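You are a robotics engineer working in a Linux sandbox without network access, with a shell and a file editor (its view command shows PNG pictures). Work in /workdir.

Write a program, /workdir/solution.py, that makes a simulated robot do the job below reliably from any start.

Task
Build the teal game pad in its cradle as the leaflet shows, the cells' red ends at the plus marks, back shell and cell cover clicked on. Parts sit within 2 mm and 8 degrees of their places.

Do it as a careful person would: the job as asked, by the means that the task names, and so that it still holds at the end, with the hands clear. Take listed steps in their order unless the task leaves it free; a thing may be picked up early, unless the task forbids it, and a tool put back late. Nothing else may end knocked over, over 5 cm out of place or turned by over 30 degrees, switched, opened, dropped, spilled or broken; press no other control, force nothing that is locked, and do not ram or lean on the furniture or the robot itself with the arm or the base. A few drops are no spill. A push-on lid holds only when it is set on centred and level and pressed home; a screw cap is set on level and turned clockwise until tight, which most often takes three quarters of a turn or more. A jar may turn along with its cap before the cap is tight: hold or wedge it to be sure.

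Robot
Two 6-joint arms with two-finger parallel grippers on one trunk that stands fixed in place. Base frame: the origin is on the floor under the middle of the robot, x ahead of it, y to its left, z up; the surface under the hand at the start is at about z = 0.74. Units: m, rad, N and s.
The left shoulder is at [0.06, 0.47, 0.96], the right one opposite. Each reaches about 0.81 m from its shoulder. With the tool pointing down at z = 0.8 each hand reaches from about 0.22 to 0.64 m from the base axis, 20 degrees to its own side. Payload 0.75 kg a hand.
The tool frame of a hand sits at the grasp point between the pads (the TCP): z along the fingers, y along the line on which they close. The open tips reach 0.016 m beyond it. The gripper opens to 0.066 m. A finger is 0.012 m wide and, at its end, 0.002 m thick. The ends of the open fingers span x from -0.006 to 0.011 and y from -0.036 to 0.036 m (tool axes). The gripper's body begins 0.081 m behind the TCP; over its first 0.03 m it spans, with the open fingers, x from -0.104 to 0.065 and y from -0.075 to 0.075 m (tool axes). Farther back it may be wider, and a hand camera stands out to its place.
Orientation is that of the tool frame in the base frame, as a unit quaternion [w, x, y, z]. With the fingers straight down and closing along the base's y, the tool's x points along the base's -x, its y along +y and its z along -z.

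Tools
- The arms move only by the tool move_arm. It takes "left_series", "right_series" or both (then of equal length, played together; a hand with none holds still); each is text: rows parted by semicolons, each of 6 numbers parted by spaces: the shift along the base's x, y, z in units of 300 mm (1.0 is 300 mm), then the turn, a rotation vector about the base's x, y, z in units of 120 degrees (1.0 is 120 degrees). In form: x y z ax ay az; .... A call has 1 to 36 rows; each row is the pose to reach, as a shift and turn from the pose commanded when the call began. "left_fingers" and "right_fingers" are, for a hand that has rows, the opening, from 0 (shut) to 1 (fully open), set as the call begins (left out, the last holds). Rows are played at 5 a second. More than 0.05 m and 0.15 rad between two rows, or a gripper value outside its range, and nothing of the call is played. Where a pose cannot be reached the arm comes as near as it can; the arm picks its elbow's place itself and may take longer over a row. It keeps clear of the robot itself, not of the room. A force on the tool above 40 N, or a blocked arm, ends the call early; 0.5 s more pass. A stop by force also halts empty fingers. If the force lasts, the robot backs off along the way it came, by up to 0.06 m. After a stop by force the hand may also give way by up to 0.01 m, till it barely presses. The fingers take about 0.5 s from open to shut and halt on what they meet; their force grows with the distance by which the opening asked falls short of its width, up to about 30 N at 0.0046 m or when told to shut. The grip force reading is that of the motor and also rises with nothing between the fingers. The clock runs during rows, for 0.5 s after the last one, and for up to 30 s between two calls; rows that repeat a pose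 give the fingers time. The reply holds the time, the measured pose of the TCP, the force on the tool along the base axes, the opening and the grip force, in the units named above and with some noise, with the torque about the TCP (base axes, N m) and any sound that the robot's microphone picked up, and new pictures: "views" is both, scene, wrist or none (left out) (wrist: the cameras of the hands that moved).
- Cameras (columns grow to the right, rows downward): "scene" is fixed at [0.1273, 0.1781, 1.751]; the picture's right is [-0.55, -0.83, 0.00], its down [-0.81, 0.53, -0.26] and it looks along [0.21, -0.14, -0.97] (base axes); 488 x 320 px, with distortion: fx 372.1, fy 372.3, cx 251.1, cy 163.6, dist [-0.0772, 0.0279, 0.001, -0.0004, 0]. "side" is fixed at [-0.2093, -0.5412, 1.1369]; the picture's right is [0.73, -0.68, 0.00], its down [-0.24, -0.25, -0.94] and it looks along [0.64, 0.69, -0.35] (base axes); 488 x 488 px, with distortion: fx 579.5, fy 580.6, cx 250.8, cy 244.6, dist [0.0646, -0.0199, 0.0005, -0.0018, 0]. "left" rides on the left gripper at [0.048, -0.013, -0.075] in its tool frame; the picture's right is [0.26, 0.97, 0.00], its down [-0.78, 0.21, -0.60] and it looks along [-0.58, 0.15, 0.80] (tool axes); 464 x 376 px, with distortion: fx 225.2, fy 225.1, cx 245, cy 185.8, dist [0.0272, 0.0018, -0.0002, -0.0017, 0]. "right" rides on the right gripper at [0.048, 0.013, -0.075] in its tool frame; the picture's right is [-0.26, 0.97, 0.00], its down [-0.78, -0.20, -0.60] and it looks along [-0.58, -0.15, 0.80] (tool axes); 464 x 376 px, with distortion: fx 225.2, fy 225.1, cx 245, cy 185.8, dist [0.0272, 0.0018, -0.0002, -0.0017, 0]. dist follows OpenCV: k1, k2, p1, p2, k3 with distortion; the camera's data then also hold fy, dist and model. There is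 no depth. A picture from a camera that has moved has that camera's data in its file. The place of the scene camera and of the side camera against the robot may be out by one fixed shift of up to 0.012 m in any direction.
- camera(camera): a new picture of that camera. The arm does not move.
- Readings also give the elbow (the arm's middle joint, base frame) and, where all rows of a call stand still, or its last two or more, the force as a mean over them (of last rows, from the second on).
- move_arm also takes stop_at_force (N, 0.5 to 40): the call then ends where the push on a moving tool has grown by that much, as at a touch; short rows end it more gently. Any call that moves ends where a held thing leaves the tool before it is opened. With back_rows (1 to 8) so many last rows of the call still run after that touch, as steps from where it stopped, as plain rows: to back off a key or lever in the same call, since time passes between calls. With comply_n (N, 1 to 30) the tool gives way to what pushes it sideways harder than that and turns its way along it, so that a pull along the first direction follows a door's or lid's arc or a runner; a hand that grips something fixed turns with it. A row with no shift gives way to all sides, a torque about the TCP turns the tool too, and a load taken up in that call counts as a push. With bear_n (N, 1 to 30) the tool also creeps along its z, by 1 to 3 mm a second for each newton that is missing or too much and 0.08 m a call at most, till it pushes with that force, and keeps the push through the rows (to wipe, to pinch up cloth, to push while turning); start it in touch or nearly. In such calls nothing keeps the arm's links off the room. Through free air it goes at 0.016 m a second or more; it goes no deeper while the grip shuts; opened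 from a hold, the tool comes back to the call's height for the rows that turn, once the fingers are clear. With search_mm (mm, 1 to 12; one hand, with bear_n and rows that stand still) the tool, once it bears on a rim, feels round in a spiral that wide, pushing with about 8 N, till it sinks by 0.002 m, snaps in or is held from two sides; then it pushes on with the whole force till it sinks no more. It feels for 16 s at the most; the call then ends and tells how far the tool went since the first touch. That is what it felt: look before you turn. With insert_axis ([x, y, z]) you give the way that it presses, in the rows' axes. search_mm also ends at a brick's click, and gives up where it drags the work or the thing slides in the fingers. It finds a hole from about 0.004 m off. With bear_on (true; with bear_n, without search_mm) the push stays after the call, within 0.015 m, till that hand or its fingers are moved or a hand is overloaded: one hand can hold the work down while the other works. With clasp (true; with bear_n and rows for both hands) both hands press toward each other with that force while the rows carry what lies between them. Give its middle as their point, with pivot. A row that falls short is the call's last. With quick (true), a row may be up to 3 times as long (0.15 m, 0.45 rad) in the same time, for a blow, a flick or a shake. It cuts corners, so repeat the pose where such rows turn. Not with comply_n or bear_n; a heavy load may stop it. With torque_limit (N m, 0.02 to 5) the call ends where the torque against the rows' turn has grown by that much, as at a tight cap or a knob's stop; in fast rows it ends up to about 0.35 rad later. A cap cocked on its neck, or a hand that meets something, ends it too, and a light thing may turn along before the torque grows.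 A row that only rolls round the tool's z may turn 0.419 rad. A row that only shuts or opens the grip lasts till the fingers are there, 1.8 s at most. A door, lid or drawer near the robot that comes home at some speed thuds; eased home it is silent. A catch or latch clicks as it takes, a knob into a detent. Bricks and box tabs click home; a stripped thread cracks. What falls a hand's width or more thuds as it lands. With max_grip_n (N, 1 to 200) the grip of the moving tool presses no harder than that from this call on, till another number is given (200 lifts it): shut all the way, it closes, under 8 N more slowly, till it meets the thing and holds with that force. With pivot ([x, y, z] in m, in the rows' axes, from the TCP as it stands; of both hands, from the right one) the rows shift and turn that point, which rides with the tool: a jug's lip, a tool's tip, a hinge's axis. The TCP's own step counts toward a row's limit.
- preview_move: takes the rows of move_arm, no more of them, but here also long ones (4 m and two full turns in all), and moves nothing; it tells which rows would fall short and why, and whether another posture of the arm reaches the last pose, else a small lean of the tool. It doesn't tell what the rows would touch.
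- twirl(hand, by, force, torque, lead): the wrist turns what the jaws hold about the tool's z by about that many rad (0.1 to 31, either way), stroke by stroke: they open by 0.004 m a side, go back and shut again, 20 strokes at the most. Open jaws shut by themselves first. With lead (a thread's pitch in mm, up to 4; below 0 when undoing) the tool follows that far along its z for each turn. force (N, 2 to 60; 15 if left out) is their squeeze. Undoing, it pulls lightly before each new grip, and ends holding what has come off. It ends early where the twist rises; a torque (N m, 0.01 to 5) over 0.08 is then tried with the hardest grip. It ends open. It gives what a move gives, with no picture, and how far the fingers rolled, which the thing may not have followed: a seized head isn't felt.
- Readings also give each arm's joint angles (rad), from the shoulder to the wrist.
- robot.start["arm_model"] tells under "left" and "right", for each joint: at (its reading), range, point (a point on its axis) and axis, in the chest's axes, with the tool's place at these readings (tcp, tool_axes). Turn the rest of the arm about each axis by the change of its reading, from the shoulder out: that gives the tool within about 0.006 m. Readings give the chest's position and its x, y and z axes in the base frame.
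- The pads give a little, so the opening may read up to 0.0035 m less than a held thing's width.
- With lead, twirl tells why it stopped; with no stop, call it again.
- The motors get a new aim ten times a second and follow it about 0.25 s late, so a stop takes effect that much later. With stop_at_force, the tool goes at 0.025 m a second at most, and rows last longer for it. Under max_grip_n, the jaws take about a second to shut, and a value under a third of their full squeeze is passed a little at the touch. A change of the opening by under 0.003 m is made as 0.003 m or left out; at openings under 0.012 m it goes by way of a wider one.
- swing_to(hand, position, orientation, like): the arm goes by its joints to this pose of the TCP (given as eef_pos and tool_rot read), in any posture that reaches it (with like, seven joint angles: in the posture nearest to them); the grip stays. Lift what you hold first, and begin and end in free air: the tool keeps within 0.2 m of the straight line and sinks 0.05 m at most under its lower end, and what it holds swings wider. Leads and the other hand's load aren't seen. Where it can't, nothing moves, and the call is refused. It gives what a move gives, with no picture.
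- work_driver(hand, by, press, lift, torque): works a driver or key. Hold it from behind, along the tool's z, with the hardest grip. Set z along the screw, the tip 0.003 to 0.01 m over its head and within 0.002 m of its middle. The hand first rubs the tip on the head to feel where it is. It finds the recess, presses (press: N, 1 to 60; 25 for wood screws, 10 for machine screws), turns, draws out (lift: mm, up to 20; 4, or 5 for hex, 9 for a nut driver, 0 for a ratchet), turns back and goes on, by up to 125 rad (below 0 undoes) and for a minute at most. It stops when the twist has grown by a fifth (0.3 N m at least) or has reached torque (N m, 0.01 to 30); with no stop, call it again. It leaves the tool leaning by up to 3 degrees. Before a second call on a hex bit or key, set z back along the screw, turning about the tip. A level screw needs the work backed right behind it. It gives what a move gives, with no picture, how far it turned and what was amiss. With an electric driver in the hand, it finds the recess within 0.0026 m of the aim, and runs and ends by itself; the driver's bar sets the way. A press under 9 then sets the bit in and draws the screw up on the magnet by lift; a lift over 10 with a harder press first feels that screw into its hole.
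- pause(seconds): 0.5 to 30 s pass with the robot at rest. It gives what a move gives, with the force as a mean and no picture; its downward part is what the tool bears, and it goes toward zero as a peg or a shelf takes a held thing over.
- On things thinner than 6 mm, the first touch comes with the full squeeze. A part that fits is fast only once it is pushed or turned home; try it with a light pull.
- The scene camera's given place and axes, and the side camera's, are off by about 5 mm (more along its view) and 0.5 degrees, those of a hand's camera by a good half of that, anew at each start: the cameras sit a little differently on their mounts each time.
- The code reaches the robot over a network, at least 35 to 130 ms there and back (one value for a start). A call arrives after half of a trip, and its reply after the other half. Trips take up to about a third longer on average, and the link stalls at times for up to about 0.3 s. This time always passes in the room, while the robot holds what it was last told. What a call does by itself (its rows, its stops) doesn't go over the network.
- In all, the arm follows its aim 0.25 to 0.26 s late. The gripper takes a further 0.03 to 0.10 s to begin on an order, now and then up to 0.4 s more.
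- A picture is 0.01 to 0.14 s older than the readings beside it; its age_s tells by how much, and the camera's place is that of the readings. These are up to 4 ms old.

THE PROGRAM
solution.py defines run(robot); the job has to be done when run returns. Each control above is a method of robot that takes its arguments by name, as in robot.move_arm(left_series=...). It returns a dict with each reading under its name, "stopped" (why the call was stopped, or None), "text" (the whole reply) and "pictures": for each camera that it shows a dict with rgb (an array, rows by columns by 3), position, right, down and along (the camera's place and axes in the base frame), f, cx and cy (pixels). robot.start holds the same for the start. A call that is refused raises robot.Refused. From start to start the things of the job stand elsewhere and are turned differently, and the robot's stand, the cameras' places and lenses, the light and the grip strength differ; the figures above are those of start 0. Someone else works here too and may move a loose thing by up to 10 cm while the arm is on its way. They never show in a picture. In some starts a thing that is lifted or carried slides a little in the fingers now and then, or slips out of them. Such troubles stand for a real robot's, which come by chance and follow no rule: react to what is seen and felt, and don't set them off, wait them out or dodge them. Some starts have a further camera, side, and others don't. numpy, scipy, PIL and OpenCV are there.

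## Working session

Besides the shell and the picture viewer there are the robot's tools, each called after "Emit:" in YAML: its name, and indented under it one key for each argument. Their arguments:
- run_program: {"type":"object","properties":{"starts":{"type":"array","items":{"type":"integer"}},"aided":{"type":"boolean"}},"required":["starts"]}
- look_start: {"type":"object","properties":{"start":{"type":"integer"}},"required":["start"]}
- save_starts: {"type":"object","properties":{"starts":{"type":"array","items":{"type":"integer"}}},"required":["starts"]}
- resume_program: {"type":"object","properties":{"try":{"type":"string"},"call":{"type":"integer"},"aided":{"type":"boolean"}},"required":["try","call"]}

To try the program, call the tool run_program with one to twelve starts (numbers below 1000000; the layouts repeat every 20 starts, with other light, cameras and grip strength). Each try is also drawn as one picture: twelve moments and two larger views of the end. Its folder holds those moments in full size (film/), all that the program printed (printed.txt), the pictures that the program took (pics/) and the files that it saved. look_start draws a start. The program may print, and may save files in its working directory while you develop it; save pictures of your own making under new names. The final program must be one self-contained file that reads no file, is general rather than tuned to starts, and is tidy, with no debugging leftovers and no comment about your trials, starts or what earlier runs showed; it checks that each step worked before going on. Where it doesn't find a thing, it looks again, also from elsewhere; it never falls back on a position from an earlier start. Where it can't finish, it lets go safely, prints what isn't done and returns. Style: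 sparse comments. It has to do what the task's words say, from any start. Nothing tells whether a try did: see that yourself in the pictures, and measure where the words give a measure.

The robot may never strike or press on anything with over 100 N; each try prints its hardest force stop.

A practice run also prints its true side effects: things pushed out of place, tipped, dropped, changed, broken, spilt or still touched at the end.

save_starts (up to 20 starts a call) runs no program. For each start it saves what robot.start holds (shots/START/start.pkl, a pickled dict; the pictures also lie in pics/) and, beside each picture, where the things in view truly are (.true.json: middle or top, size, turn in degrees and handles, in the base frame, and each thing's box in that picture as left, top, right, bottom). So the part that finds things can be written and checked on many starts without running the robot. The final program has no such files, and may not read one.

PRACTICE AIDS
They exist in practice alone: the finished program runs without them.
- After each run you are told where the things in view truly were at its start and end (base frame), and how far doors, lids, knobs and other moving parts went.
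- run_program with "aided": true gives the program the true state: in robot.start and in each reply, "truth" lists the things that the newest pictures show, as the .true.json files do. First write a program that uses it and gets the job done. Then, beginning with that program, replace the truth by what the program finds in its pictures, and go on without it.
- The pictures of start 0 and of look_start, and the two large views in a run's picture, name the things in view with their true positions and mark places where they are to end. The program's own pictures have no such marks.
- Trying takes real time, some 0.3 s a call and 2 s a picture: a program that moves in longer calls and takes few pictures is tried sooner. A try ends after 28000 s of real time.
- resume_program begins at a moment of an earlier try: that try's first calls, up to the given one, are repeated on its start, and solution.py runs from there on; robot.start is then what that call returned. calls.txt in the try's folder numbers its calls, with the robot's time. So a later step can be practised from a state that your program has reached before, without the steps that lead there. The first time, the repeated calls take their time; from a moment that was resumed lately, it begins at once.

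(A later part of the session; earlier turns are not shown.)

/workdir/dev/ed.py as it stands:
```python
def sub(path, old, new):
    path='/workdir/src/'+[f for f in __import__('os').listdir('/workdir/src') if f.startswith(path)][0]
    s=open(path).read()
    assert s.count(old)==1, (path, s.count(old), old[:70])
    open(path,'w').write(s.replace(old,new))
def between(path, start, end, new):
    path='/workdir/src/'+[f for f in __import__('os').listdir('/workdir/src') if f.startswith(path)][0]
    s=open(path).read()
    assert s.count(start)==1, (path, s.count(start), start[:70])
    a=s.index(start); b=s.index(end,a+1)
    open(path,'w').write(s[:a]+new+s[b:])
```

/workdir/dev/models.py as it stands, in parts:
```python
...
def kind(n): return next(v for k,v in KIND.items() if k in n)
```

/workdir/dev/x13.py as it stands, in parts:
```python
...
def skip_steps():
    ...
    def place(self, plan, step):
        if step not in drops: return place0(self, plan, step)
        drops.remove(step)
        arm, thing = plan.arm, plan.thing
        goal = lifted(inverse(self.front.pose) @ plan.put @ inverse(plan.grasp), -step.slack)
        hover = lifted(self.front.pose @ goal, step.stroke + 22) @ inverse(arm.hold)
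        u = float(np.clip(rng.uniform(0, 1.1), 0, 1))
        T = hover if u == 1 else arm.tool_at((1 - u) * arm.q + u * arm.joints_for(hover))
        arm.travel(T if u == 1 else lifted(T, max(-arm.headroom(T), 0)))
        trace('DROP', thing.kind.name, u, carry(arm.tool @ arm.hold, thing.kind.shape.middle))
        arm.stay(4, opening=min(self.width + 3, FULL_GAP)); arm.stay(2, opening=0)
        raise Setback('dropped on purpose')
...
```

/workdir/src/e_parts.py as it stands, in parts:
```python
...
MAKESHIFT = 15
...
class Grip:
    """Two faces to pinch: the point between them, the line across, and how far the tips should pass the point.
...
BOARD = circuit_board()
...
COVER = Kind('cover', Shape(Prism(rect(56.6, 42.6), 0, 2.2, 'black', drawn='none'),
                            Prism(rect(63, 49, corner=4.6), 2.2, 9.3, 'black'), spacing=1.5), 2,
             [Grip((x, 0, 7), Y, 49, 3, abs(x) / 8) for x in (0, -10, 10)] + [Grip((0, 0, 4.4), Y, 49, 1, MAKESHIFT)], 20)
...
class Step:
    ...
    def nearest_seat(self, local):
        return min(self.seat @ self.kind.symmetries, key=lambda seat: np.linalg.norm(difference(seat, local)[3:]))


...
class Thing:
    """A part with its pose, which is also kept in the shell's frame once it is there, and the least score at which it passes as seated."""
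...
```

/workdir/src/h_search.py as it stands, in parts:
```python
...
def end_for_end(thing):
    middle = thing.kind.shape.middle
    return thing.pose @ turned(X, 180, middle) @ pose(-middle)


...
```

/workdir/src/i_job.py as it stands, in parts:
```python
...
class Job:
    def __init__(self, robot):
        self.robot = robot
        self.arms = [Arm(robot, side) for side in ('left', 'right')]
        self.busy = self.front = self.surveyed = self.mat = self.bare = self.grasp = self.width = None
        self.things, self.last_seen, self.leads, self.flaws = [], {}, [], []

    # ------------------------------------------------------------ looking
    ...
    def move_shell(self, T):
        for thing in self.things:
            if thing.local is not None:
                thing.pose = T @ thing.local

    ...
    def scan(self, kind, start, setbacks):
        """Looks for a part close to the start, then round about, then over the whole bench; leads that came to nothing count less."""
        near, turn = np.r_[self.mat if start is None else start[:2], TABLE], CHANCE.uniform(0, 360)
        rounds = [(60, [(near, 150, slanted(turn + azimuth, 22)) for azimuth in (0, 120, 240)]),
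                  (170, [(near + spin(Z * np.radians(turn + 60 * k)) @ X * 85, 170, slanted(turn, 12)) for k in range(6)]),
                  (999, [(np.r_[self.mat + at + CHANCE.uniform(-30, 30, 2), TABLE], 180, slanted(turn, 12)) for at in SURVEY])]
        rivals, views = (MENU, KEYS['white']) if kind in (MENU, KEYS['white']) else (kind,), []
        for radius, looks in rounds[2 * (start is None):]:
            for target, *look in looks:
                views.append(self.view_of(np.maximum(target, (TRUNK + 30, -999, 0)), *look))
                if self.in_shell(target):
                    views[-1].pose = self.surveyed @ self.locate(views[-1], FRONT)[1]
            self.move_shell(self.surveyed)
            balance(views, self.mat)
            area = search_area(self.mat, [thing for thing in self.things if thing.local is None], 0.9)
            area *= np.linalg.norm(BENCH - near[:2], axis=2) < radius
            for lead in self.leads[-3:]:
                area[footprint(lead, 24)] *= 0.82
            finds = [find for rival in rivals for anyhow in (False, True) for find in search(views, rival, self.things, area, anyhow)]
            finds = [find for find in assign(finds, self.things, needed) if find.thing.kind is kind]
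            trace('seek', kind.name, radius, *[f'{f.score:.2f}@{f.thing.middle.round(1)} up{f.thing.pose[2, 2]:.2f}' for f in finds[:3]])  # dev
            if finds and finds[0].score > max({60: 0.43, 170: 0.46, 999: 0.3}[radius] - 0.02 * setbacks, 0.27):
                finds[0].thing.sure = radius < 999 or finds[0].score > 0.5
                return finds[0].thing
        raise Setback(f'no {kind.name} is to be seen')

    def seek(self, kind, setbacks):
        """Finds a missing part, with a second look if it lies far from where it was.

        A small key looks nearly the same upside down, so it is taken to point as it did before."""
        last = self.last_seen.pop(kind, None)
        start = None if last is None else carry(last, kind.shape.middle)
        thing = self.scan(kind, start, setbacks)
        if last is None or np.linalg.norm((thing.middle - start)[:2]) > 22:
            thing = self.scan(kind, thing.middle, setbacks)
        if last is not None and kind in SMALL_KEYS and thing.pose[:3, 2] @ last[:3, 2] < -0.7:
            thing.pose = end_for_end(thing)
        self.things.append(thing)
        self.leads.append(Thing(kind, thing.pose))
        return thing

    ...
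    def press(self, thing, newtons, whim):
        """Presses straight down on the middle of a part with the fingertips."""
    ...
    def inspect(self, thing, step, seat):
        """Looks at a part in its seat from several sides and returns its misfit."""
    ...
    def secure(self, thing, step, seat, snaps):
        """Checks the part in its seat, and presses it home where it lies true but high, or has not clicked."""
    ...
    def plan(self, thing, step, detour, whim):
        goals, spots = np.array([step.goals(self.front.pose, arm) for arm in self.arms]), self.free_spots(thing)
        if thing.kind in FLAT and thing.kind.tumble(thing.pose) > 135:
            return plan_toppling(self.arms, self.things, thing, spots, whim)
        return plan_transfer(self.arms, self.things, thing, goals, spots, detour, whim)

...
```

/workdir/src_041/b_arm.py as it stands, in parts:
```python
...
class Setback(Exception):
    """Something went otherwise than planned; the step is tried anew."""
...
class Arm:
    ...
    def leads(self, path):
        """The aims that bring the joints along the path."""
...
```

View /workdir/sheet.png

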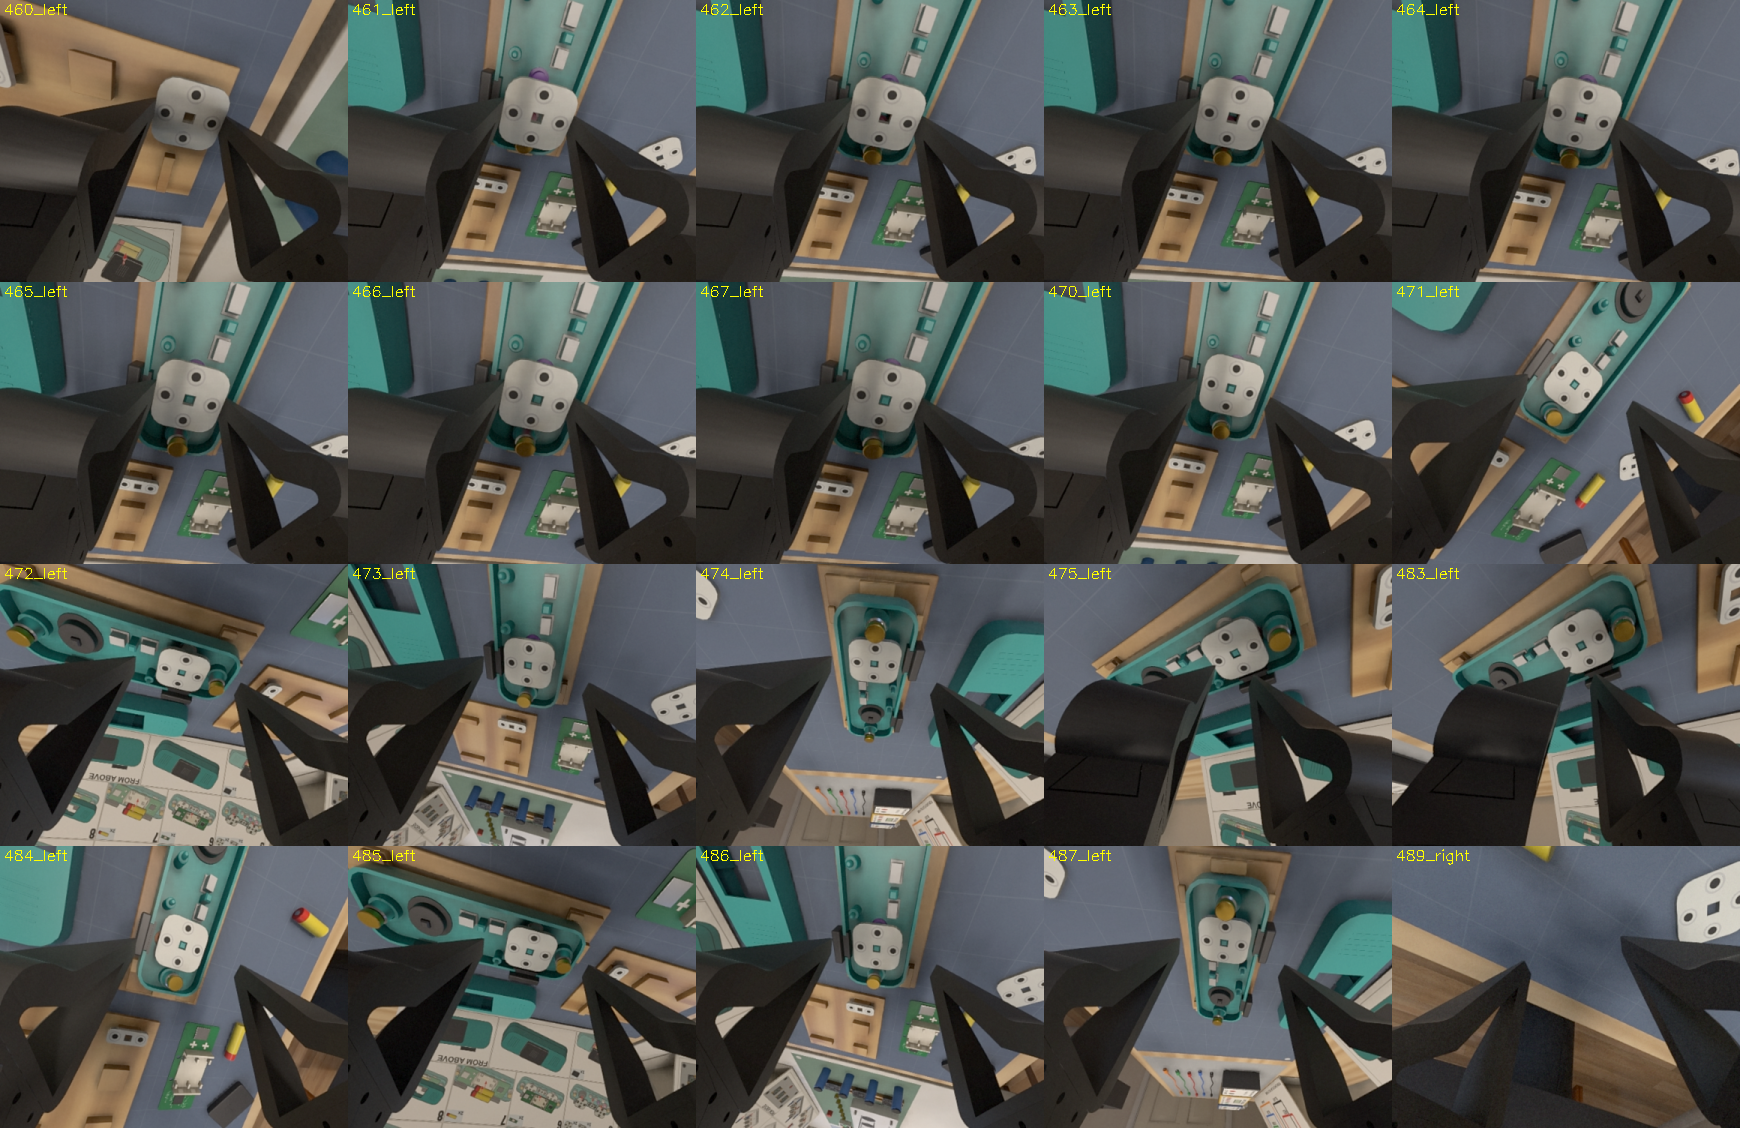

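```bash
cd /workdir && cat dev/ed.py && grep -n "def end_for_end" -A8 src/*.py && grep -n "snaps" src/*.py && diff src_041/e_parts.py src/e_parts.py; cat src/h_search.py
```

```text
def sub(path, old, new):
    path='/workdir/src/'+[f for f in __import__('os').listdir('/workdir/src') if f.startswith(path)][0]
    s=open(path).read()
    assert s.count(old)==1, (path, s.count(old), old[:70])
    open(path,'w').write(s.replace(old,new))
def between(path, start, end, new):
    path='/workdir/src/'+[f for f in __import__('os').listdir('/workdir/src') if f.startswith(path)][0]
    s=open(path).read()
    assert s.count(start)==1, (path, s.count(start), start[:70])
    a=s.index(start); b=s.index(end,a+1)
    open(path,'w').write(s[:a]+new+s[b:])
src/h_search.py:177:def end_for_end(thing):
src/h_search.py-178-    middle = thing.kind.shape.middle
src/h_search.py-179-    return thing.pose @ turned(X, 180, middle) @ pose(-middle)
src/h_search.py-180-
src/h_search.py-181-
src/h_search.py-182-def overlap(thing, other):
src/h_search.py-183-    points, normals, _ = (a[:600] for a in thing.kind.shape.skin)
src/h_search.py-184-    T = inverse(other.pose) @ lifted(thing.pose, 2.5 * (other.kind is FRONT))
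src/h_search.py-185-    return (other.kind.shape.inside(carry(T, points - 0.6 * normals)) > 0).mean() > 0.15
src/b_arm.py:46:        self.snaps = 0
src/b_arm.py:92:        self.snaps += 'snap' in str(reply.get('heard'))
src/b_arm.py:196:        """Presses straight down with the fingertips, harder and harder, till something snaps."""
src/b_arm.py:197:        rest, snaps, start = self.aim, self.snaps, self.tool @ pose(TIP)
src/b_arm.py:205:            if self.snaps > snaps:
src/e_parts.py:156:    """A part's seat in the front shell's frame, how far it slides in, and whether it is loose, tight or snaps.
src/i_job.py:580:                self.secure(thing, step, thing.local, self.snaps)
src/i_job.py:582:    def secure(self, thing, step, seat, snaps):
src/i_job.py:586:            if step.fit == 'snap' and self.snaps > snaps:
src/i_job.py:602:    def snaps(self):
src/i_job.py:603:        return sum(arm.snaps for arm in self.arms)
src/i_job.py:606:        arm, thing, snaps = plan.arm, plan.thing, self.snaps
src/i_job.py:610:        self.secure(thing, step, step.nearest_seat(goal), snaps)
src/i_job.py:645:            self.secure(thing, step, seat, self.snaps)
136c136
<                      (Grip((0, 0, 2.2), Y, 42, 2.4),))
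---
>                      (Grip((0, 0, 1.1), Y, 42, 0.8), Grip((0, 0, 2.6), Y, 42, 1, 10), Grip((0, 0, -0.4), Y, 42, 1, MAKESHIFT)))
138c138
<                      (Grip((0, 0, 2.2), Y, 15.1, 3), Grip((0, 0, 2.2), X, 38, 3, 1), Grip((0, 0, 0.3), X, 38, 1, 6)))
---
>                      (Grip((0, 0, 2.2), Y, 15.1, 3), Grip((0, 0, 2.2), X, 38, 3, 1), Grip((0, 0, -0.4), Y, 15.1, 1, MAKESHIFT)))
150c150,151
<              [Grip((x, 0, 7), Y, 49, 3, abs(x) / 8) for x in (0, -10, 10)], 20)
---
>              [Grip((x, 0, 7), Y, 49, 3, abs(x) / 8) for x in (0, -10, 10)] + [Grip((0, 0, 4.4), Y, 49, 1, MAKESHIFT)], 20)
> FLAT = (SQUARE, NARROW, COVER, CROSS)


# ---------------------------------------------------------------- search

# Ranges of hue, chroma and value; glare leaves the first two as they are.
COLOURS = {'orange': (17, 27, 75, 255, 150, 999), 'purple': (268, 278, 42, 120, 100, 200), 'pink': (-26, -16, 60, 135, 150, 999),
           'white': (20, 70, 3, 26, 195, 999), 'grey': (-20, 50, 0, 13, 140, 185), 'black': (0, 360, 0, 5, 0, 52),
           'brass': (38, 50, 65, 255, 95, 999), 'yellow': (45, 54, 70, 255, 110, 999), 'red': (-8, 10, 55, 255, 80, 999),
           'green': (118, 146, 22, 62, 55, 115), 'holder': (32, 46, 15, 30, 150, 200), 'pad': (25, 70, 3, 20, 165, 205),
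           'teal': (172, 180, 32, 100, 75, 145), 'mat': (212, 228, 17, 31, 70, 105)}
MAT_COLOUR = np.array([67, 76, 92])
PITCH = 2.0
BENCH = np.stack(np.meshgrid(np.arange(150, 850, PITCH), np.arange(-580, 540, PITCH), indexing='ij'), -1)


def shade_at(way):
    """How dark the hand's shadow may make a spot that lies this far from the camera."""
    return np.clip((way ** 2).sum(-1) / 205 ** 2, 0.5, 1)


def likeness(colours, name, shade=1.0):
    h0, h1, c0, c1, v0, v1 = COLOURS[name]
    c0, v0 = c0 * shade, v0 * shade
    hue, chroma, value = np.moveaxis(colours, -1, 0)
    off_hue = np.sin(np.radians(np.minimum(abs((hue - (h0 + h1) / 2 + 180) % 360 - 180) - (h1 - h0) / 2, 90)))
    misses = (off_hue * chroma / (9 - 6 * shade + 0.025 * value - 0.01 * chroma),
              np.maximum(c0 - chroma, chroma - c1) / (3 + 0.08 * chroma), np.maximum(v0 - value, value - v1) / (10 + 0.2 * value))
    return np.exp(-0.5 * sum(np.maximum(miss, 0) ** 2 for miss in misses))


def balance(views, mat):
    """Sets each view's gains so that the mat has its standard colour."""
    points = BENCH[::5, ::5][(abs(BENCH[::5, ::5] - mat) < MAT / 2 - 30).all(2)]
    points, logs = np.c_[points, np.full(len(points), TABLE)], {}
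    for view in views:
        pixels = view.pixels(points)
        shown = view.clear(pixels) & (unit(points - view.pose[:3, 3]) @ view.pose[:3, 2] > 0.5)
        logs[view] = np.log(sample(view.smooth, pixels)[shown] + 1)
    for view in views:
        usual = np.vstack([own for other, own in logs.items() if other.arm is view.arm])
        cast = np.ptp(usual - np.log(MAT_COLOUR), axis=1)
        usual = np.median(usual[cast < np.percentile(cast, 15) + 0.1], 0)
        alike = logs[view][np.ptp(logs[view] - usual, axis=1) < 0.25]
        view.gain = (MAT_COLOUR / np.exp(np.median(alike, 0) if len(alike) > 40 else usual)).astype(np.float32)


def bench_cells(points):
    at = np.clip(np.round((points[..., :2] - BENCH[0, 0]) / PITCH), 0, np.array(BENCH.shape[:2]) - 1).astype(int)
    return at[..., 0], at[..., 1]


def footprint(thing, margin):
    cells = np.zeros(BENCH.shape[:2], np.uint8)
    cells[bench_cells(carry(thing.pose, thing.kind.shape.skin[0]))] = 1
    return cv2.dilate(cells, np.ones((2 * int(margin / PITCH) + 1,) * 2)) > 0


def ground(things):
    """For each cell of the bench, the height of what a part would lie on."""
    heights = np.zeros(BENCH.shape[:2], np.uint8)
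    for thing in things:
        points = carry(thing.pose, thing.kind.shape.skin[0])
        np.maximum.at(heights, bench_cells(points), np.maximum(points[:, 2] - TABLE, 0).round().astype(np.uint8))
    return TABLE + cv2.medianBlur(heights, 13)


def mosaic(views, colour, height):
    """For each cell of the bench, how well the views agree that the colour lies there at this height."""
    size = BENCH.shape[1::-1]
    coarse = cv2.resize(BENCH, (size[0] // 5, size[1] // 5))
    coarse = np.dstack([coarse, cv2.resize(height + np.zeros(BENCH.shape[:2]), coarse.shape[1::-1])])
    total, weights = np.zeros(BENCH.shape[:2]), np.full(BENCH.shape[:2], 1e-3)
    for view in views:
        way = view.pose[:3, 3] - coarse
        weight = unit(way)[..., 2] ** 6 * 200 ** 2 / (way ** 2).sum(-1) * (way @ view.pose[:3, 2] < -30)
        pixels = cv2.resize(view.pixels(coarse).astype(np.float32), size)
        weight = cv2.resize(weight, size)
        used = weight > 0.002
        used[used] = view.clear(pixels[used])
        total[used] += weight[used] * likeness(view.colours(pixels)[used], colour, cv2.resize(shade_at(way), size)[used])
        weights[used] += weight[used]
    return (total / weights).astype(np.float32)


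def peaks(response, count, apart):
    """The cells of the highest peaks."""
    response = response + 0.01 * cv2.GaussianBlur(response, (0, 0), 1.5)
    top = (response == cv2.dilate(response, np.ones((2 * int(apart / PITCH) + 1,) * 2))) & (response > 0.08)
    return np.argwhere(top)[np.argsort(-response[top])[:count]]


def plan_view(shape, T):
    """For each colour that the shape shows from above: its cells, its height and the cells round about."""
    points, colours = carry(T, shape.skin[0]), np.array([p.colour for p in shape.prisms])[shape.skin[2] - 1]
    half = int(np.linalg.norm(points[:, :2], axis=1).max() / PITCH) + 6
    top = np.full((2 * half + 1,) * 2, -1)
    order = np.argsort(points[:, 2])
    top[tuple(np.round(points[order, :2] / PITCH).astype(int).T + half)] = order
    near = cv2.dilate((top >= 0).astype(np.uint8), cv2.getStructuringElement(cv2.MORPH_ELLIPSE, (9, 9))) > 0
    return {name: (own, points[top[own], 2].mean(), near & ~own)
            for name in COLOURS if (own := (top >= 0) & (colours[top] == name)).sum() > 0.12 * (top >= 0).sum()}


def screens(things, thing):
    """The shapes and poses of the other things that may hide this one."""
    return [(other.kind.shape, other.pose) for other in things if other is not thing and other.kind is not CRADLE
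            and np.linalg.norm(other.middle - thing.middle) < other.kind.shape.radius + thing.kind.shape.radius + 25]


def paint(picture, shape, T, others=()):
    """How well the picture has the shape's colours where the shape would show."""
    points, normals, numbers = (a[:600] for a in shape.skin)
    eye = carry(inverse(T), picture.pose[:3, 3])
    weight = np.maximum((normals * unit(eye - points)).sum(1), 0) * (0.25 + np.maximum(normals @ T[2, :3], 0) ** 2)
    pixels = picture.pixels(carry(T, points))
    weight *= picture.clear(pixels) & ~shape.hides(points + 0.7 * normals, eye)
    for other, U in others:
        weight *= ~other.hides(carry(inverse(U) @ T, points), carry(inverse(U), picture.pose[:3, 3]))
    colours, names = picture.colours(pixels), np.array([p.colour for p in shape.prisms])[numbers - 1]
    heights = points @ T[2, :3]
    shade = np.where(heights < heights.max() - 0.5, 0.5, 1) * shade_at(eye - points)
    shares = [(np.sqrt(weight[own].sum()), np.average(likeness(colours[own], name, shade[own]), 0, weight[own]))
              for name in COLOURS if weight[own := names == name].sum() > 2]
    return np.average([share for _, share in shares], weights=[size for size, _ in shares]) if shares else 0.0


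def ranked(views, middle, radius, others):
    """The views that show the spot, the best first."""
    points = middle + 0.7 * radius * about(Z, np.arange(8) * np.pi / 4)[..., 0]

    def worth(view):
        eye = view.pose[:3, 3]
        shown = view.clear(view.pixels(points)) & ((points - eye) @ view.pose[:3, 2] > 30)
        for other, U in others:
            shown &= ~other.hides(carry(inverse(U), points), carry(inverse(U), eye))
        return shown.mean() ** 2 * (eye - middle)[2] ** 0.5 / np.linalg.norm(eye - middle) ** 1.5

    worths = np.array([worth(view) for view in views])
    return [views[k] for k in np.argsort(-worths) if worths[k] > 0.3 * worths.max()]


def looseness(kind, T, across, height, tilt, yaw):
    """A prior for a fit that keeps a round part from rolling about its own axis."""
    prior = doubt(across, height, tilt, yaw)
    prior[3:, 3:] += (kind.turns == ROUND or kind is CROSS) * 1e5 * np.outer(T[:3, 2], T[:3, 2])
    return prior


@dataclass
class Find:
    score: float
    thing: Thing
    sightings: list

    @property
    def evidence(self):
        return sum(seen.evidence for seen in self.sightings)


def examine(views, kind, guess, others, height=1.5, tilt=0.7):
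    """Fits a guess in several views and tells how well they bear out the pose that they agree on."""
    loose, T, information, sightings = looseness(kind, guess, 6, height, tilt, 10), guess, np.zeros((6, 6)), []
    for view in views:
        start = sweep(view, kind.shape, T, 3, others)[1]
        seen = fit(view, kind.shape, start, loose, (3, 2, 1.5, 1), others, T)
        sightings.append(seen)
        weight = trust(seen) * seen.support ** 2
        information += weight
        T = nudged(T, np.linalg.solve(information + 0.1 * loose, weight @ difference(seen.pose, T)))
    tight, scores = looseness(kind, T, 0.5, 0.5, 0.3, 1.5), []
    for view in views:
        seen = fit(view, kind.shape, T, tight, (1.5, 1), others)
        scores.append(seen.support * np.sqrt(paint(view, kind.shape, seen.pose, others)))
    return Find(np.mean(sorted(scores)[len(scores) // 4:]) * min(1, 0.6 + 0.2 * len(scores)), Thing(kind, T), sightings)


def end_for_end(thing):
    middle = thing.kind.shape.middle
    return thing.pose @ turned(X, 180, middle) @ pose(-middle)


def overlap(thing, other):
    points, normals, _ = (a[:600] for a in thing.kind.shape.skin)
    T = inverse(other.pose) @ lifted(thing.pose, 2.5 * (other.kind is FRONT))
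    return (other.kind.shape.inside(carry(T, points - 0.6 * normals)) > 0).mean() > 0.15


def likely_spots(views, kind, rests, level, area, count):
    """Where the bench has the colours of the part: for each spot the poses that could lie there."""
    shape, images, poses, responses = kind.shape, {}, [], []
    for rest in rests:
        for yaw in np.arange(0, 360 / (kind.turns if abs(rest[2, 2]) > 0.999 else 1), np.clip(300 / shape.radius, 6, 20)):
            poses.append(turned(Z, yaw) @ rest)
            matches = [np.zeros(area.shape, np.float32)]
            for name, (own, height, beside) in plan_view(shape, poses[-1]).items():
                if name not in images:
                    images[name] = mosaic(views, name, level + 0.9 * height)
                matches.append(cv2.filter2D(images[name], -1, own / own.sum() - beside / beside.sum()))
            responses.append(np.clip(255 * area * sum(matches) / max(len(matches) - 1, 1), 0, 255).astype(np.uint8))
    reach = 1 if len(rests) == 1 else round(0.7 * shape.radius / PITCH)
    responses, spots = np.pad(responses, ((0, 0), (reach, reach), (reach, reach))), []
    shifts = PITCH * (np.argwhere(np.ones((2 * reach + 1,) * 2)) - reach)
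    for row, column in peaks(responses.max(0)[reach:-reach, reach:-reach] / 255, count, 0.8 * shape.radius):
        there = responses[:, row:row + 2 * reach + 1, column:column + 2 * reach + 1].reshape(len(poses), -1)
        spots.append([shifted(poses[k], np.r_[BENCH[row, column] + shifts[there[k].argmax()], np.broadcast_to(level, area.shape)[row, column]])
                      for k in np.flatnonzero(there.max(1) > (0.8 if shape.radius > 20 else 0.55) * there.max())])
    return spots


def leanings(T):
    """Poses in which a flat thing at T may lean on something."""
    for axis, degrees in ((X, 0), (X, 11), (X, -11), (X, 24), (X, -24), (Y, 9), (Y, -9)):
        yield lifted(T @ turned(axis, degrees), (24 if axis is X else 60) * abs(np.sin(np.radians(degrees))))


def settled(thing):
    """The pose nearest to the thing's in which it lies the usual way on its level."""
    kind = thing.kind
    T = turned(Z, heading(thing.pose @ inverse(kind.rests[0]))) @ lifted(kind.rests[0], kind.level)
    return shifted(T, (thing.middle - carry(T, kind.shape.middle)) * (1, 1, 0))


def agreement(views, shape, T, others):
    """A quick measure of how well the views bear out a guess."""
    checks = [(view, *sweep(view, shape, T, 4, others)) for view in views[:3]]
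    return np.mean([edges * np.sqrt(paint(view, shape, U, others)) for view, edges, U in checks])


def promise(views, kind, guesses, things, anyhow):
    """A quick test of the guesses for one spot: (merit, the guesses in order, the views and the things that screen it)."""
    shape = kind.shape
    if anyhow:
        relief = Relief(things, guesses[0][:3, 3])
        guesses += [lifted(T, rise) for T in guesses if (rise := relief.footing(shape, T)) > 3]
    thing = Thing(kind, max(guesses, key=lambda T: carry(T, shape.middle)[2]))
    if kind is BOARD:
        guesses = [U for T in guesses for U in leanings(T)]
    others = screens(things, thing)
    good = ranked(views, thing.middle, shape.radius, others)[:4]
    if not good:
        return 0.0, [], good, others
    swept = [T for _, T in sorted((sweep(good[0], shape, T, 4 + shape.radius / 8, others) for T in guesses), key=lambda item: -item[0])]
    return agreement(good, shape, swept[0], others), swept, good, others


def refined(views, kind, finds, others):
    """The best of the finds at one spot, given that the part may lean on something or lie end for end."""
    best = max(finds, key=lambda find: find.score ** 0.3 * find.evidence)
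    twins = [best.thing.pose] + [end_for_end(best.thing)] * (kind in (*SMALL_KEYS, SQUARE, NARROW))
    level = [examine(views, kind, T, others, 3, 8) for T in twins * (kind in SMALL_KEYS)]
    leaning = [examine(views, kind, examine(views, kind, T, others, 8, 15).thing.pose, others, 8, 15) for T in twins]
    for find in leaning:
        find.score *= 0.9
    return max([best, *level, *leaning], key=lambda find: find.score * find.evidence)


def search(views, kind, things, area, anyhow=False):
    """The likeliest places of a kind of part, the best first; the area weighs each cell of the bench.

    It looks for parts that lie the usual way on their level, or else for those that lie anyhow and on anything."""
    shape, found = kind.shape, []
    rests, level = (kind.rests, ground(things)) if anyhow else (kind.rests[:1], kind.level)
    spots = likely_spots(views, kind, rests, level, area, 4 if shape.radius > 60 else 20 if shape.radius > 20 else 40 + 20 * anyhow)
    promises = sorted((promise(views, kind, spot, things, anyhow) for spot in spots), key=lambda item: -item[0])
    for _, guesses, good, others in promises[:7 + 5 * anyhow]:
        if anyhow:
            guesses = sorted(guesses[:45], key=lambda T: -agreement(good, shape, T, others))
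        rivals = []
        for T in guesses[:min(6 + 4 * anyhow, 1 + len(guesses) // 5 + 3 * anyhow)]:
            raised = carry(T, shape.corners)[:, 2].min() > kind.level + 1
            rivals.append(examine(good, kind, T, others, *((8, 8) if raised or kind is BOARD else (1.5, 0.7))))
            if rivals[-1].score < 0.15:
                break
        found += [refined(good, kind, rivals, others)] if anyhow and rivals else rivals
    for find in found:
        sunk = max(TABLE - 3.5 - carry(find.thing.pose, shape.corners)[:, 2].min(), 0)
        find.score *= area[bench_cells(find.thing.middle)] * (0.92 if kind.tumble(find.thing.pose) > FALLEN else 1) / (1 + sunk / 8)
    return assign(found, things, lambda kind: len(found))


def assign(finds, things, wanted):
    """The best of the finds that leave each other and the things room, as many of each kind as are wanted."""
    chosen = []
    for find in sorted(finds, key=lambda find: -find.score):
        kind, taken = find.thing.kind, [other.thing for other in chosen]
        if sum(other.kind is kind for other in taken) < wanted(kind) and not any(
                overlap(find.thing, other) for other in things + taken):
            chosen.append(find)
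    return chosen


def search_area(mat, things, on_top=0.0):
    """How likely a loose part is in each cell: most on the mat, but for its stud, less round about and on top of things."""
    x, y = np.moveaxis(BENCH - mat, -1, 0)
    area = np.select([(x < -260) | (x > 300) | (y < -500) | (y > 400) | (BENCH[..., 0] < TRUNK + 12),
                      (x > 192) | (y > 335) | (y < -430), y < -335, np.hypot(x - 180, y + 305) < 9], [0, 0.7, 0.9, 0.65], 1)
    for thing in things:
        if thing.kind is not BOARD:
            area[footprint(thing, 0)] *= on_top
    return area


def find_mat(views):
    """The middle of the blue mat and a map of where it lies bare."""
    bare = mosaic(views, 'mat', TABLE)
    response = cv2.blur(bare, tuple(int(side / PITCH) | 1 for side in MAT[::-1]), borderType=cv2.BORDER_CONSTANT)
    return BENCH[np.unravel_index(response.argmax(), response.shape)], bare


def needed(kind):
    return sum(step.kind is kind for step in STEPS)


def find_parts(views, mat, things, groups):
    """Finds the parts group by group; the kinds of one group compete for the places."""
    finds = []
    for group in groups:
        known = things + [find.thing for find in finds]
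        area = search_area(mat, known)
        rivals = [find for kind in group for find in search(views, kind, known, area) if find.score > 0.25]
        finds += assign(rivals, known, needed)
        for kind in group:  # dev
            trace('found', kind.name, *[f"{f.score:.2f}{'*' if any(f is g for g in finds) else ''}@{f.thing.middle.round().astype(int)}" for f in rivals if f.thing.kind is kind][:needed(kind) + 2])  # dev
    return finds
```

```bash
cd /workdir && cat > /tmp/e1.py <<'EOF'
exec(open('dev/ed.py').read())
sub('e', "(Grip((0, 0, 1.1), Y, 42, 0.8), Grip((0, 0, 2.6), Y, 42, 1, 10), Grip((0, 0, -0.4), Y, 42, 1, MAKESHIFT)))",
    "(Grip((0, 0, 2.2), Y, 42, 2.4), Grip((0, 0, -0.4), Y, 42, 1, MAKESHIFT)))")
between('i', "    def secure(self, thing, step, seat, snaps):", "    @property\n    def snaps", '''    def secure(self, thing, step, seat):
        """Checks the part in its seat, and presses it home where it lies true but high, or has not clicked.

        A cover that lies low and will not click is upside down."""
        presses, leeway, proud, askew = {'loose': (1, 0.3, -1, 1.4), 'tight': (3, 0.3, 0, 2.2), 'snap': (3, 0, 2.5, 1.4)}[step.fit]
        for attempt in range(presses + 1):
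            if step.fit == 'snap' and self.snaps > self.snaps_before:
                break
            error = self.inspect(thing, step, seat)
            home = (abs(error) < 1 + leeway * attempt).all()
            if home and step.fit != 'snap':
                break
            entered = (error * step.margins)[2] < step.stroke + proud and abs(np.delete(error, 2)).max() < askew
            if entered and attempt < presses and thing.kind is not BOARD:
                self.press(thing, 11 if step.fit == 'loose' else 35, 3 * attempt)
            elif home and thing.kind is COVER:
                thing.pose = end_for_end(thing)
                raise Setback('the cover is upside down')
            elif home or entered and step.fit == 'tight':
                self.flaws.append(f'{thing.kind.name} fully home')
            else:
                raise Setback(f'the {thing.kind.name} does not sit right')
        thing.step, thing.local, self.leads, self.snaps_before = step, seat, [], self.snaps
        self.move_shell(self.front.pose)

''')
sub('i', "self.secure(thing, step, thing.local, self.snaps)", "self.secure(thing, step, thing.local)")
sub('i', "arm, thing, snaps = plan.arm, plan.thing, self.snaps", "arm, thing = plan.arm, plan.thing")
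sub('i', "self.secure(thing, step, step.nearest_seat(goal), snaps)", "self.secure(thing, step, step.nearest_seat(goal))")
sub('i', "self.secure(thing, step, seat, self.snaps)", "self.secure(thing, step, seat)")
sub('i', "        self.things, self.last_seen, self.leads, self.flaws = [], {}, [], []\n", "        self.things, self.last_seen, self.leads, self.flaws, self.snaps_before = [], {}, [], [], 0\n")
sub('i', "                finds[0].thing.sure = radius < 999 or finds[0].score > 0.5\n                return finds[0].thing\n",
    "                thing = finds[0].thing\n                thing.sure = radius < 999 or finds[0].score > 0.5 or np.linalg.norm((thing.middle - near)[:2]) < 10\n                return thing\n")
sub('i', "        self.leads.append(Thing(kind, thing.pose))\n", "        self.leads += [Thing(kind, thing.pose)] * bool(thing.sure)\n")
EOF
python /tmp/e1.py && ./build.sh && cat dev/t126.py && sed -n 1,259p src/b_arm.py
```

```text
exec(open('/workdir/dev/t57.py').read())
import re
for run in ('030_start76','030_start78','030_start79','029_start94','029_start68','028_start93','028_start67'):
    for l in open(f'/workdir/runs/{run}/trace.txt',errors='ignore'):
        if 'STEP square' in l:
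            call=int(l.split(']')[0][1:])
            try: job=jobat(run,call)
            except Exception as e: continue
            step=job.open_steps()[0]
            if step.kind is not SQUARE: continue
            t0=time.time()
            p=min((job.plan(t,step,3,0) for t in job.things if t.kind is SQUARE and not t.step),key=lambda p:p.cost)
            print(run,call,' '.join(l.split()[4:10]),'| new',p.arm.side,'%.1f'%p.cost,'seat' if p.seats else 'relay','lean %.0f %.0f'%(angle(p.pick[:3,2],-Z),angle(p.put[:3,2],-Z)),carry(p.grasp,TIP),'%.0fs'%(time.time()-t0),flush=True)


# ---------------------------------------------------------------- arms

UPPER_ARM, ELBOW_BEND, FOREARM, HAND = np.hypot(300, 60), np.arctan2(60, 300), 300.0, 199.8
LOWEST = np.array([-3.0, -1.5, 0.42, -2.9, 0.2, -3.05])
HIGHEST = np.array([3.0, 1.21, 2.9, 2.9, 2.15, 3.05])
STIFFNESS = np.array([165, 280, 450, 50, 160, 15]) * 1000.0
FULL_GAP = 66.0
SAFE_HEIGHT = 803.0
DRIFT_STEP = np.repeat([3, 0.015], 3)
DOWN = np.diag([-1.0, 1.0, -1.0])


class Setback(Exception):
    """Something went otherwise than planned; the step is tried anew."""


def about(axis, angles):
    return Rotation.from_rotvec(np.multiply.outer(np.ravel(angles), axis)).as_matrix().reshape(np.shape(angles) + (3, 3))


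def aimed(at, yaw=0.0, lean=0.0):
    """A tool pose with the fingers down, leaning away from the camera's side, turned about the vertical."""
    return pose(at, spin(Z * np.radians(yaw)) @ spin(-Y * np.radians(lean)) @ DOWN)


class Arm:
    """One arm: its kinematics with their calibration, and moves that allow for sag and friction."""

    def __init__(self, robot, side):
        self.robot, self.side = robot, side
        self.sign = -1 if side == 'left' else 1
        self.shoulder = np.array([60.0, -470.0 * self.sign, 960.0])
        along = unit([-0.577, -0.1528 * self.sign, 0.8024])
        right = unit(np.cross(along, Z))
        self.nominal_mount = pose((48.2, 12.7 * self.sign, -74.7), np.c_[right, np.cross(along, right), along])
        self.mount = self.nominal_mount.copy()
        self.errors = np.zeros(6)
        self.encoder_bias = np.zeros(6)
        self.drift_doubt = 1.0
        self.home = aimed((270, -330 * self.sign, 960))
        self.mat = np.array([500.0, 0.0])
        self.opening = FULL_GAP
        self.load = self.hold = None
        self.snaps = 0
        self.note(robot.start)
        self.lose_aim()

    def forward(self, q):
        q = np.moveaxis(np.asarray(q, float), -1, 0)
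        base = about(Z, self.sign * q[0])
        forearm = base @ about(Y, q[1] + q[2])
        R = forearm @ about(Z, self.sign * q[3]) @ about(Y, q[4]) @ about(Z, self.sign * q[5])
        T = np.zeros(R.shape[:-2] + (4, 4))
        T[..., :3, :3], T[..., 3, 3] = R, 1
        T[..., :3, 3] = self.shoulder + base @ about(Y, q[1]) @ (60, 0, 300) + FOREARM * forearm[..., 2] + HAND * R[..., 2]
        return T

    def backward(self, T):
        wrist = T[..., :3, 3] - HAND * T[..., :3, 2] - self.shoulder
        yaw = np.arctan2(wrist[..., 1], wrist[..., 0])
        cosine = ((wrist ** 2).sum(-1) - UPPER_ARM ** 2 - FOREARM ** 2) / (2 * UPPER_ARM * FOREARM)
        elbow = np.arccos(np.clip(cosine, -1, 1))
        upper = (np.arctan2(np.hypot(wrist[..., 0], wrist[..., 1]), wrist[..., 2])
                 - np.arctan2(FOREARM * np.sin(elbow), UPPER_ARM + FOREARM * np.cos(elbow)))
        M = np.swapaxes(about(Z, yaw) @ about(Y, upper + elbow), -1, -2) @ T[..., :3, :3]
        return np.stack([self.sign * yaw, upper - ELBOW_BEND, elbow + ELBOW_BEND,
                         self.sign * np.arctan2(M[..., 1, 2], M[..., 0, 2]), np.arccos(np.clip(M[..., 2, 2], -1, 1)),
                         self.sign * np.arctan2(M[..., 2, 1], -M[..., 2, 0])], -1)

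    def tool_at(self, q):
        return self.forward(q + self.errors)

    def joints_for(self, T):
        return self.backward(T) - self.errors

    @property
    def tool(self):
        return self.tool_at(self.q)

    @staticmethod
    def play(q):
        """How far the joints sag behind their aim, and the half width of their friction bands."""
        forearm = np.sin(q[1] + q[2])
        lever = 0.6 * np.sin(q[1] + ELBOW_BEND) + 0.3 * forearm
        return (np.array([0, 7.2 + 26.7 * lever, 10.4 * forearm - 3.7, 0, 1, 0]) / 1000,
                np.array([2.5, 10 + 14.5 * lever, 5.8, 2.5, 2.9, 2.5]) / 1000)

    def note(self, reply):
        self.reply = reply
        self.snaps += 'snap' in str(reply.get('heard'))
        self.gap = 1000 * reply[self.side + '_finger_gap']
        self.force = np.array(reply[self.side + '_force'])
        encoders = np.delete(reply[self.side + '_joint angles'], 2)
        shot = (reply.get('pictures') or {}).get(self.side)
        self.picture = Picture(shot) if shot else None
        if shot:
            self.q = self.backward(self.picture.read @ inverse(self.nominal_mount))
            self.encoder_bias += 0.3 * (self.q - encoders - self.encoder_bias)
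            self.picture.q, self.picture.gap, self.picture.arm = self.q, self.gap, self
            self.picture.pose = self.tool @ self.mount
            mask_fingers(self.picture, self.mount, self.gap)
        else:
            self.q = encoders + self.encoder_bias
        return self.picture

    def swing(self, q):
        """Goes by the joints; this also makes the commanded pose known."""
        T = self.forward(q)
        turn = Rotation.from_matrix(T[:3, :3]).as_quat(scalar_first=True)
        self.note(self.robot.swing_to(hand=self.side, position=list(T[:3, 3] / 1000), orientation=list(turn),
                                      like=list(np.insert(q, 2, 0))))
        self.aim, self.astray, self.drift_doubt = np.array(q), False, 1.0

    def lose_aim(self):
        self.aim, self.astray = self.q - self.play(self.q)[0], True

    def bounded(self, q):
        """Keeps the shoulder off its stop; the tool tilts a little so that its tips stay in place."""
        if q[1] > HIGHEST[1]:
            tip, q, others = carry(self.forward(q), TIP), np.r_[q[0], HIGHEST[1], q[2:]], [0, 2, 4]
            for _ in range(3):
                q[others] += np.clip(np.linalg.solve(self.jacobian(q, TIP)[:3, others], tip - carry(self.forward(q), TIP)), -0.1, 0.1)
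        return q

    def leads(self, path):
        """The aims that bring the joints along the path."""
        sag, band = self.play(self.q)
        lead, before, aims = np.clip(self.aim + sag - self.q, -band, band), self.q, []
        for q in path:
            sag, band = self.play(q)
            lead = np.clip(lead + 10 * (q - before), -band, band)
            aims.append(q - sag + lead)
            before = q
        return aims

    def play_rows(self, aims, opening=None, look=False, **options):
        """Plays joint aims as rows, with more rows between those that lie too far apart."""
        rows, before = [], self.aim
        for aim in map(self.bounded, aims):
            for n in itertools.count(1):
                steps = before + np.outer(np.arange(n + 1) / n, aim - before)
                poses = self.forward(steps)
                if all((np.linalg.norm(difference(B, A).reshape(2, 3), axis=1) < (48, 0.147)).all()
                       for A, B in zip(poses, poses[1:])):
                    break
            rows += zip(steps[1:], poses[1:])
            before = aim
        if opening is not None:
            self.opening = float(np.clip(opening, 0, FULL_GAP))
            options[self.side + '_fingers'] = self.opening / FULL_GAP
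        while rows:
            batch, rows = rows[:36], rows[36:]
            start = self.forward(self.aim)
            scale = np.repeat([300, np.radians(120)], 3)
            options[self.side + '_series'] = ';'.join(
                ' '.join(f'{x:.7f}' for x in difference(T, start) / scale) for _, T in batch)
            self.note(self.robot.move_arm(views='wrist' if look and not rows else 'none', **options))
            self.aim = batch[-1][0]
            if self.reply['stopped'] or any('out of reach' in key for key in self.reply):
                trace('stopped', self.reply['stopped'], [v for k, v in self.reply.items() if 'of reach' in k])  # dev
                self.lose_aim()
                raise Setback(f"the {self.side} arm stopped: {self.reply['stopped'] or 'out of reach'}")

    def follow(self, path, rest=1, free=True, **options):
        """Moves along a path of joint angles; in free air it learns from where the arm ends up."""
        path = [self.bounded(q) for q in path]
        aims, before = self.leads(path), self.tool
        self.play_rows(aims + aims[-1:] * rest, **options)
        record(self, path, free)  # dev
        self.drift_doubt += 0.03 + (0.03 * np.linalg.norm(difference(self.tool, before) * np.repeat([1, 200], 3))) ** 2
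        if free:
            gain = min(self.drift_doubt / (self.drift_doubt + 0.25), 0.8)
            change = np.clip(gain * difference(self.forward(self.q), self.forward(path[-1])), -DRIFT_STEP, DRIFT_STEP)
            self.drift_doubt = 0.25 * gain
            self.aim = self.aim + np.linalg.solve(self.jacobian(self.aim), change)

    def stay(self, rows=1, **options):
        self.play_rows([self.aim] * rows, **options)

    def relax(self, **options):
        """Takes the push off without moving: the aim goes into the joints' friction bands.

        The shoulder's aim goes to the lower edge, lest the tool rise and take the shell along."""
        sag, band = self.play(self.q)
        lead = np.clip(self.aim + sag - self.q, -0.3 * band, 0.3 * band)
        lead[1] = band[1]
        self.play_rows([self.q - sag + lead] * 2, **options)

    def jacobian(self, q, point=(0, 0, 0)):
        here = self.forward(q) @ pose(point)
        return np.array([difference(T @ pose(point), here) for T in self.forward(q + 1e-5 * np.eye(6))]).T * 1e5

    def push(self, newtons, **options):
        """Presses straight down with the fingertips, harder and harder, till something snaps."""
        rest, snaps, start = self.aim, self.snaps, self.tool @ pose(TIP)
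        by_force = self.jacobian(self.q, TIP)[:3].T / STIFFNESS[:, None]
        outward, correction = unit((start[:3, 3] - self.shoulder) * (1, 1, 0)), 0.0
        for force in np.arange(7, newtons + 1, 4):
            aim = rest + by_force @ (correction * outward - force * Z)
            self.play_rows([*np.linspace(self.aim, aim, 5)[1:], aim, aim])
            trace('   push', force, correction, difference(self.tool @ pose(TIP), start)[:3] @ np.c_[outward, np.cross(Z, outward), Z], self.force @ np.c_[outward, np.cross(Z, outward), Z])  # dev
            correction += 0.3 * np.sign(self.force @ outward) * max(abs(self.force @ outward) - 4, 0)
            if self.snaps > snaps:
                break
        self.relax(**options)

    def line(self, T, step=12.0, start=None):
        """Joints along a straight way to T."""
        start = self.tool if start is None else start
        way = difference(T, start)
        n = int(max(np.linalg.norm(way[:3]) / step, np.linalg.norm(way[3:]) / 0.1)) + 1
        return list(self.joints_for(np.array([nudged(start, way * (k + 1) / n) for k in range(n)])))

    def creep(self, tools):
        """Joints along a short way on which the wrist spares shoulder and elbow from turning back, which upsets the height."""
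        path, weights = [self.q], np.array([1, 1, 0.5, 10, 10, 10])
        for T in tools:
            q = path[-1]
            way = difference(T @ pose(TIP), self.tool_at(q) @ pose(TIP))
            bounds = (-1, 0, min(0.6 - q[2], -1e-6), -1, -1, -1), (1, 1, 0, 1, 1, 1)
            path.append(q + lsq_linear(weights[:, None] * self.jacobian(q + self.errors, TIP), weights * way, bounds, 'bvls').x)
        return path[1:]

    def arc(self, q, start):
        """Joints along the way to q in joint space."""
        way = difference(self.tool_at(q), self.tool_at(start))
        n = int(max(np.linalg.norm(way[:3]) / 36, abs(q - start).max() / 0.125, np.linalg.norm(way[3:]) / 0.125)) + 1
        return [start + (q - start) * (k + 1) / n for k in range(n)]

    def go(self, T, step=6.0, **options):
        self.follow(self.line(T, step), **options)

    def headroom(self, T):
        """How far the hand and its load would be above the safe height."""
        points = [BODY, on_fingers(finger_section(TIP[2]), FULL_GAP).reshape(-1, 3)]
        if self.load:
            points.append(carry(self.hold, self.load.kind.shape.corners))
        return carry(T, np.vstack(points))[:, 2].min() - SAFE_HEIGHT

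    def travel(self, T, **options):
        """Up, across and down to T."""
        if self.astray:
            self.astray = False
            with contextlib.suppress(Setback):
                self.travel(self.home)
            self.astray = True
            self.swing(self.joints_for(self.home))
        up, over = (lifted(U, max(0, -self.headroom(U))) for U in (self.tool, T))
        path = self.line(up, 15)
        for q in self.arc(self.joints_for(over), path[-1]):
            U = self.tool_at(q)
            q[1] += min(0, self.headroom(U)) / np.linalg.norm(U[:2, 3] - self.shoulder[:2])
            path.append(q)
        self.follow(path + self.line(T, 12, over), **options)

    def holds(self, width):
        return width - 4.5 < self.gap < width + 1.5
```

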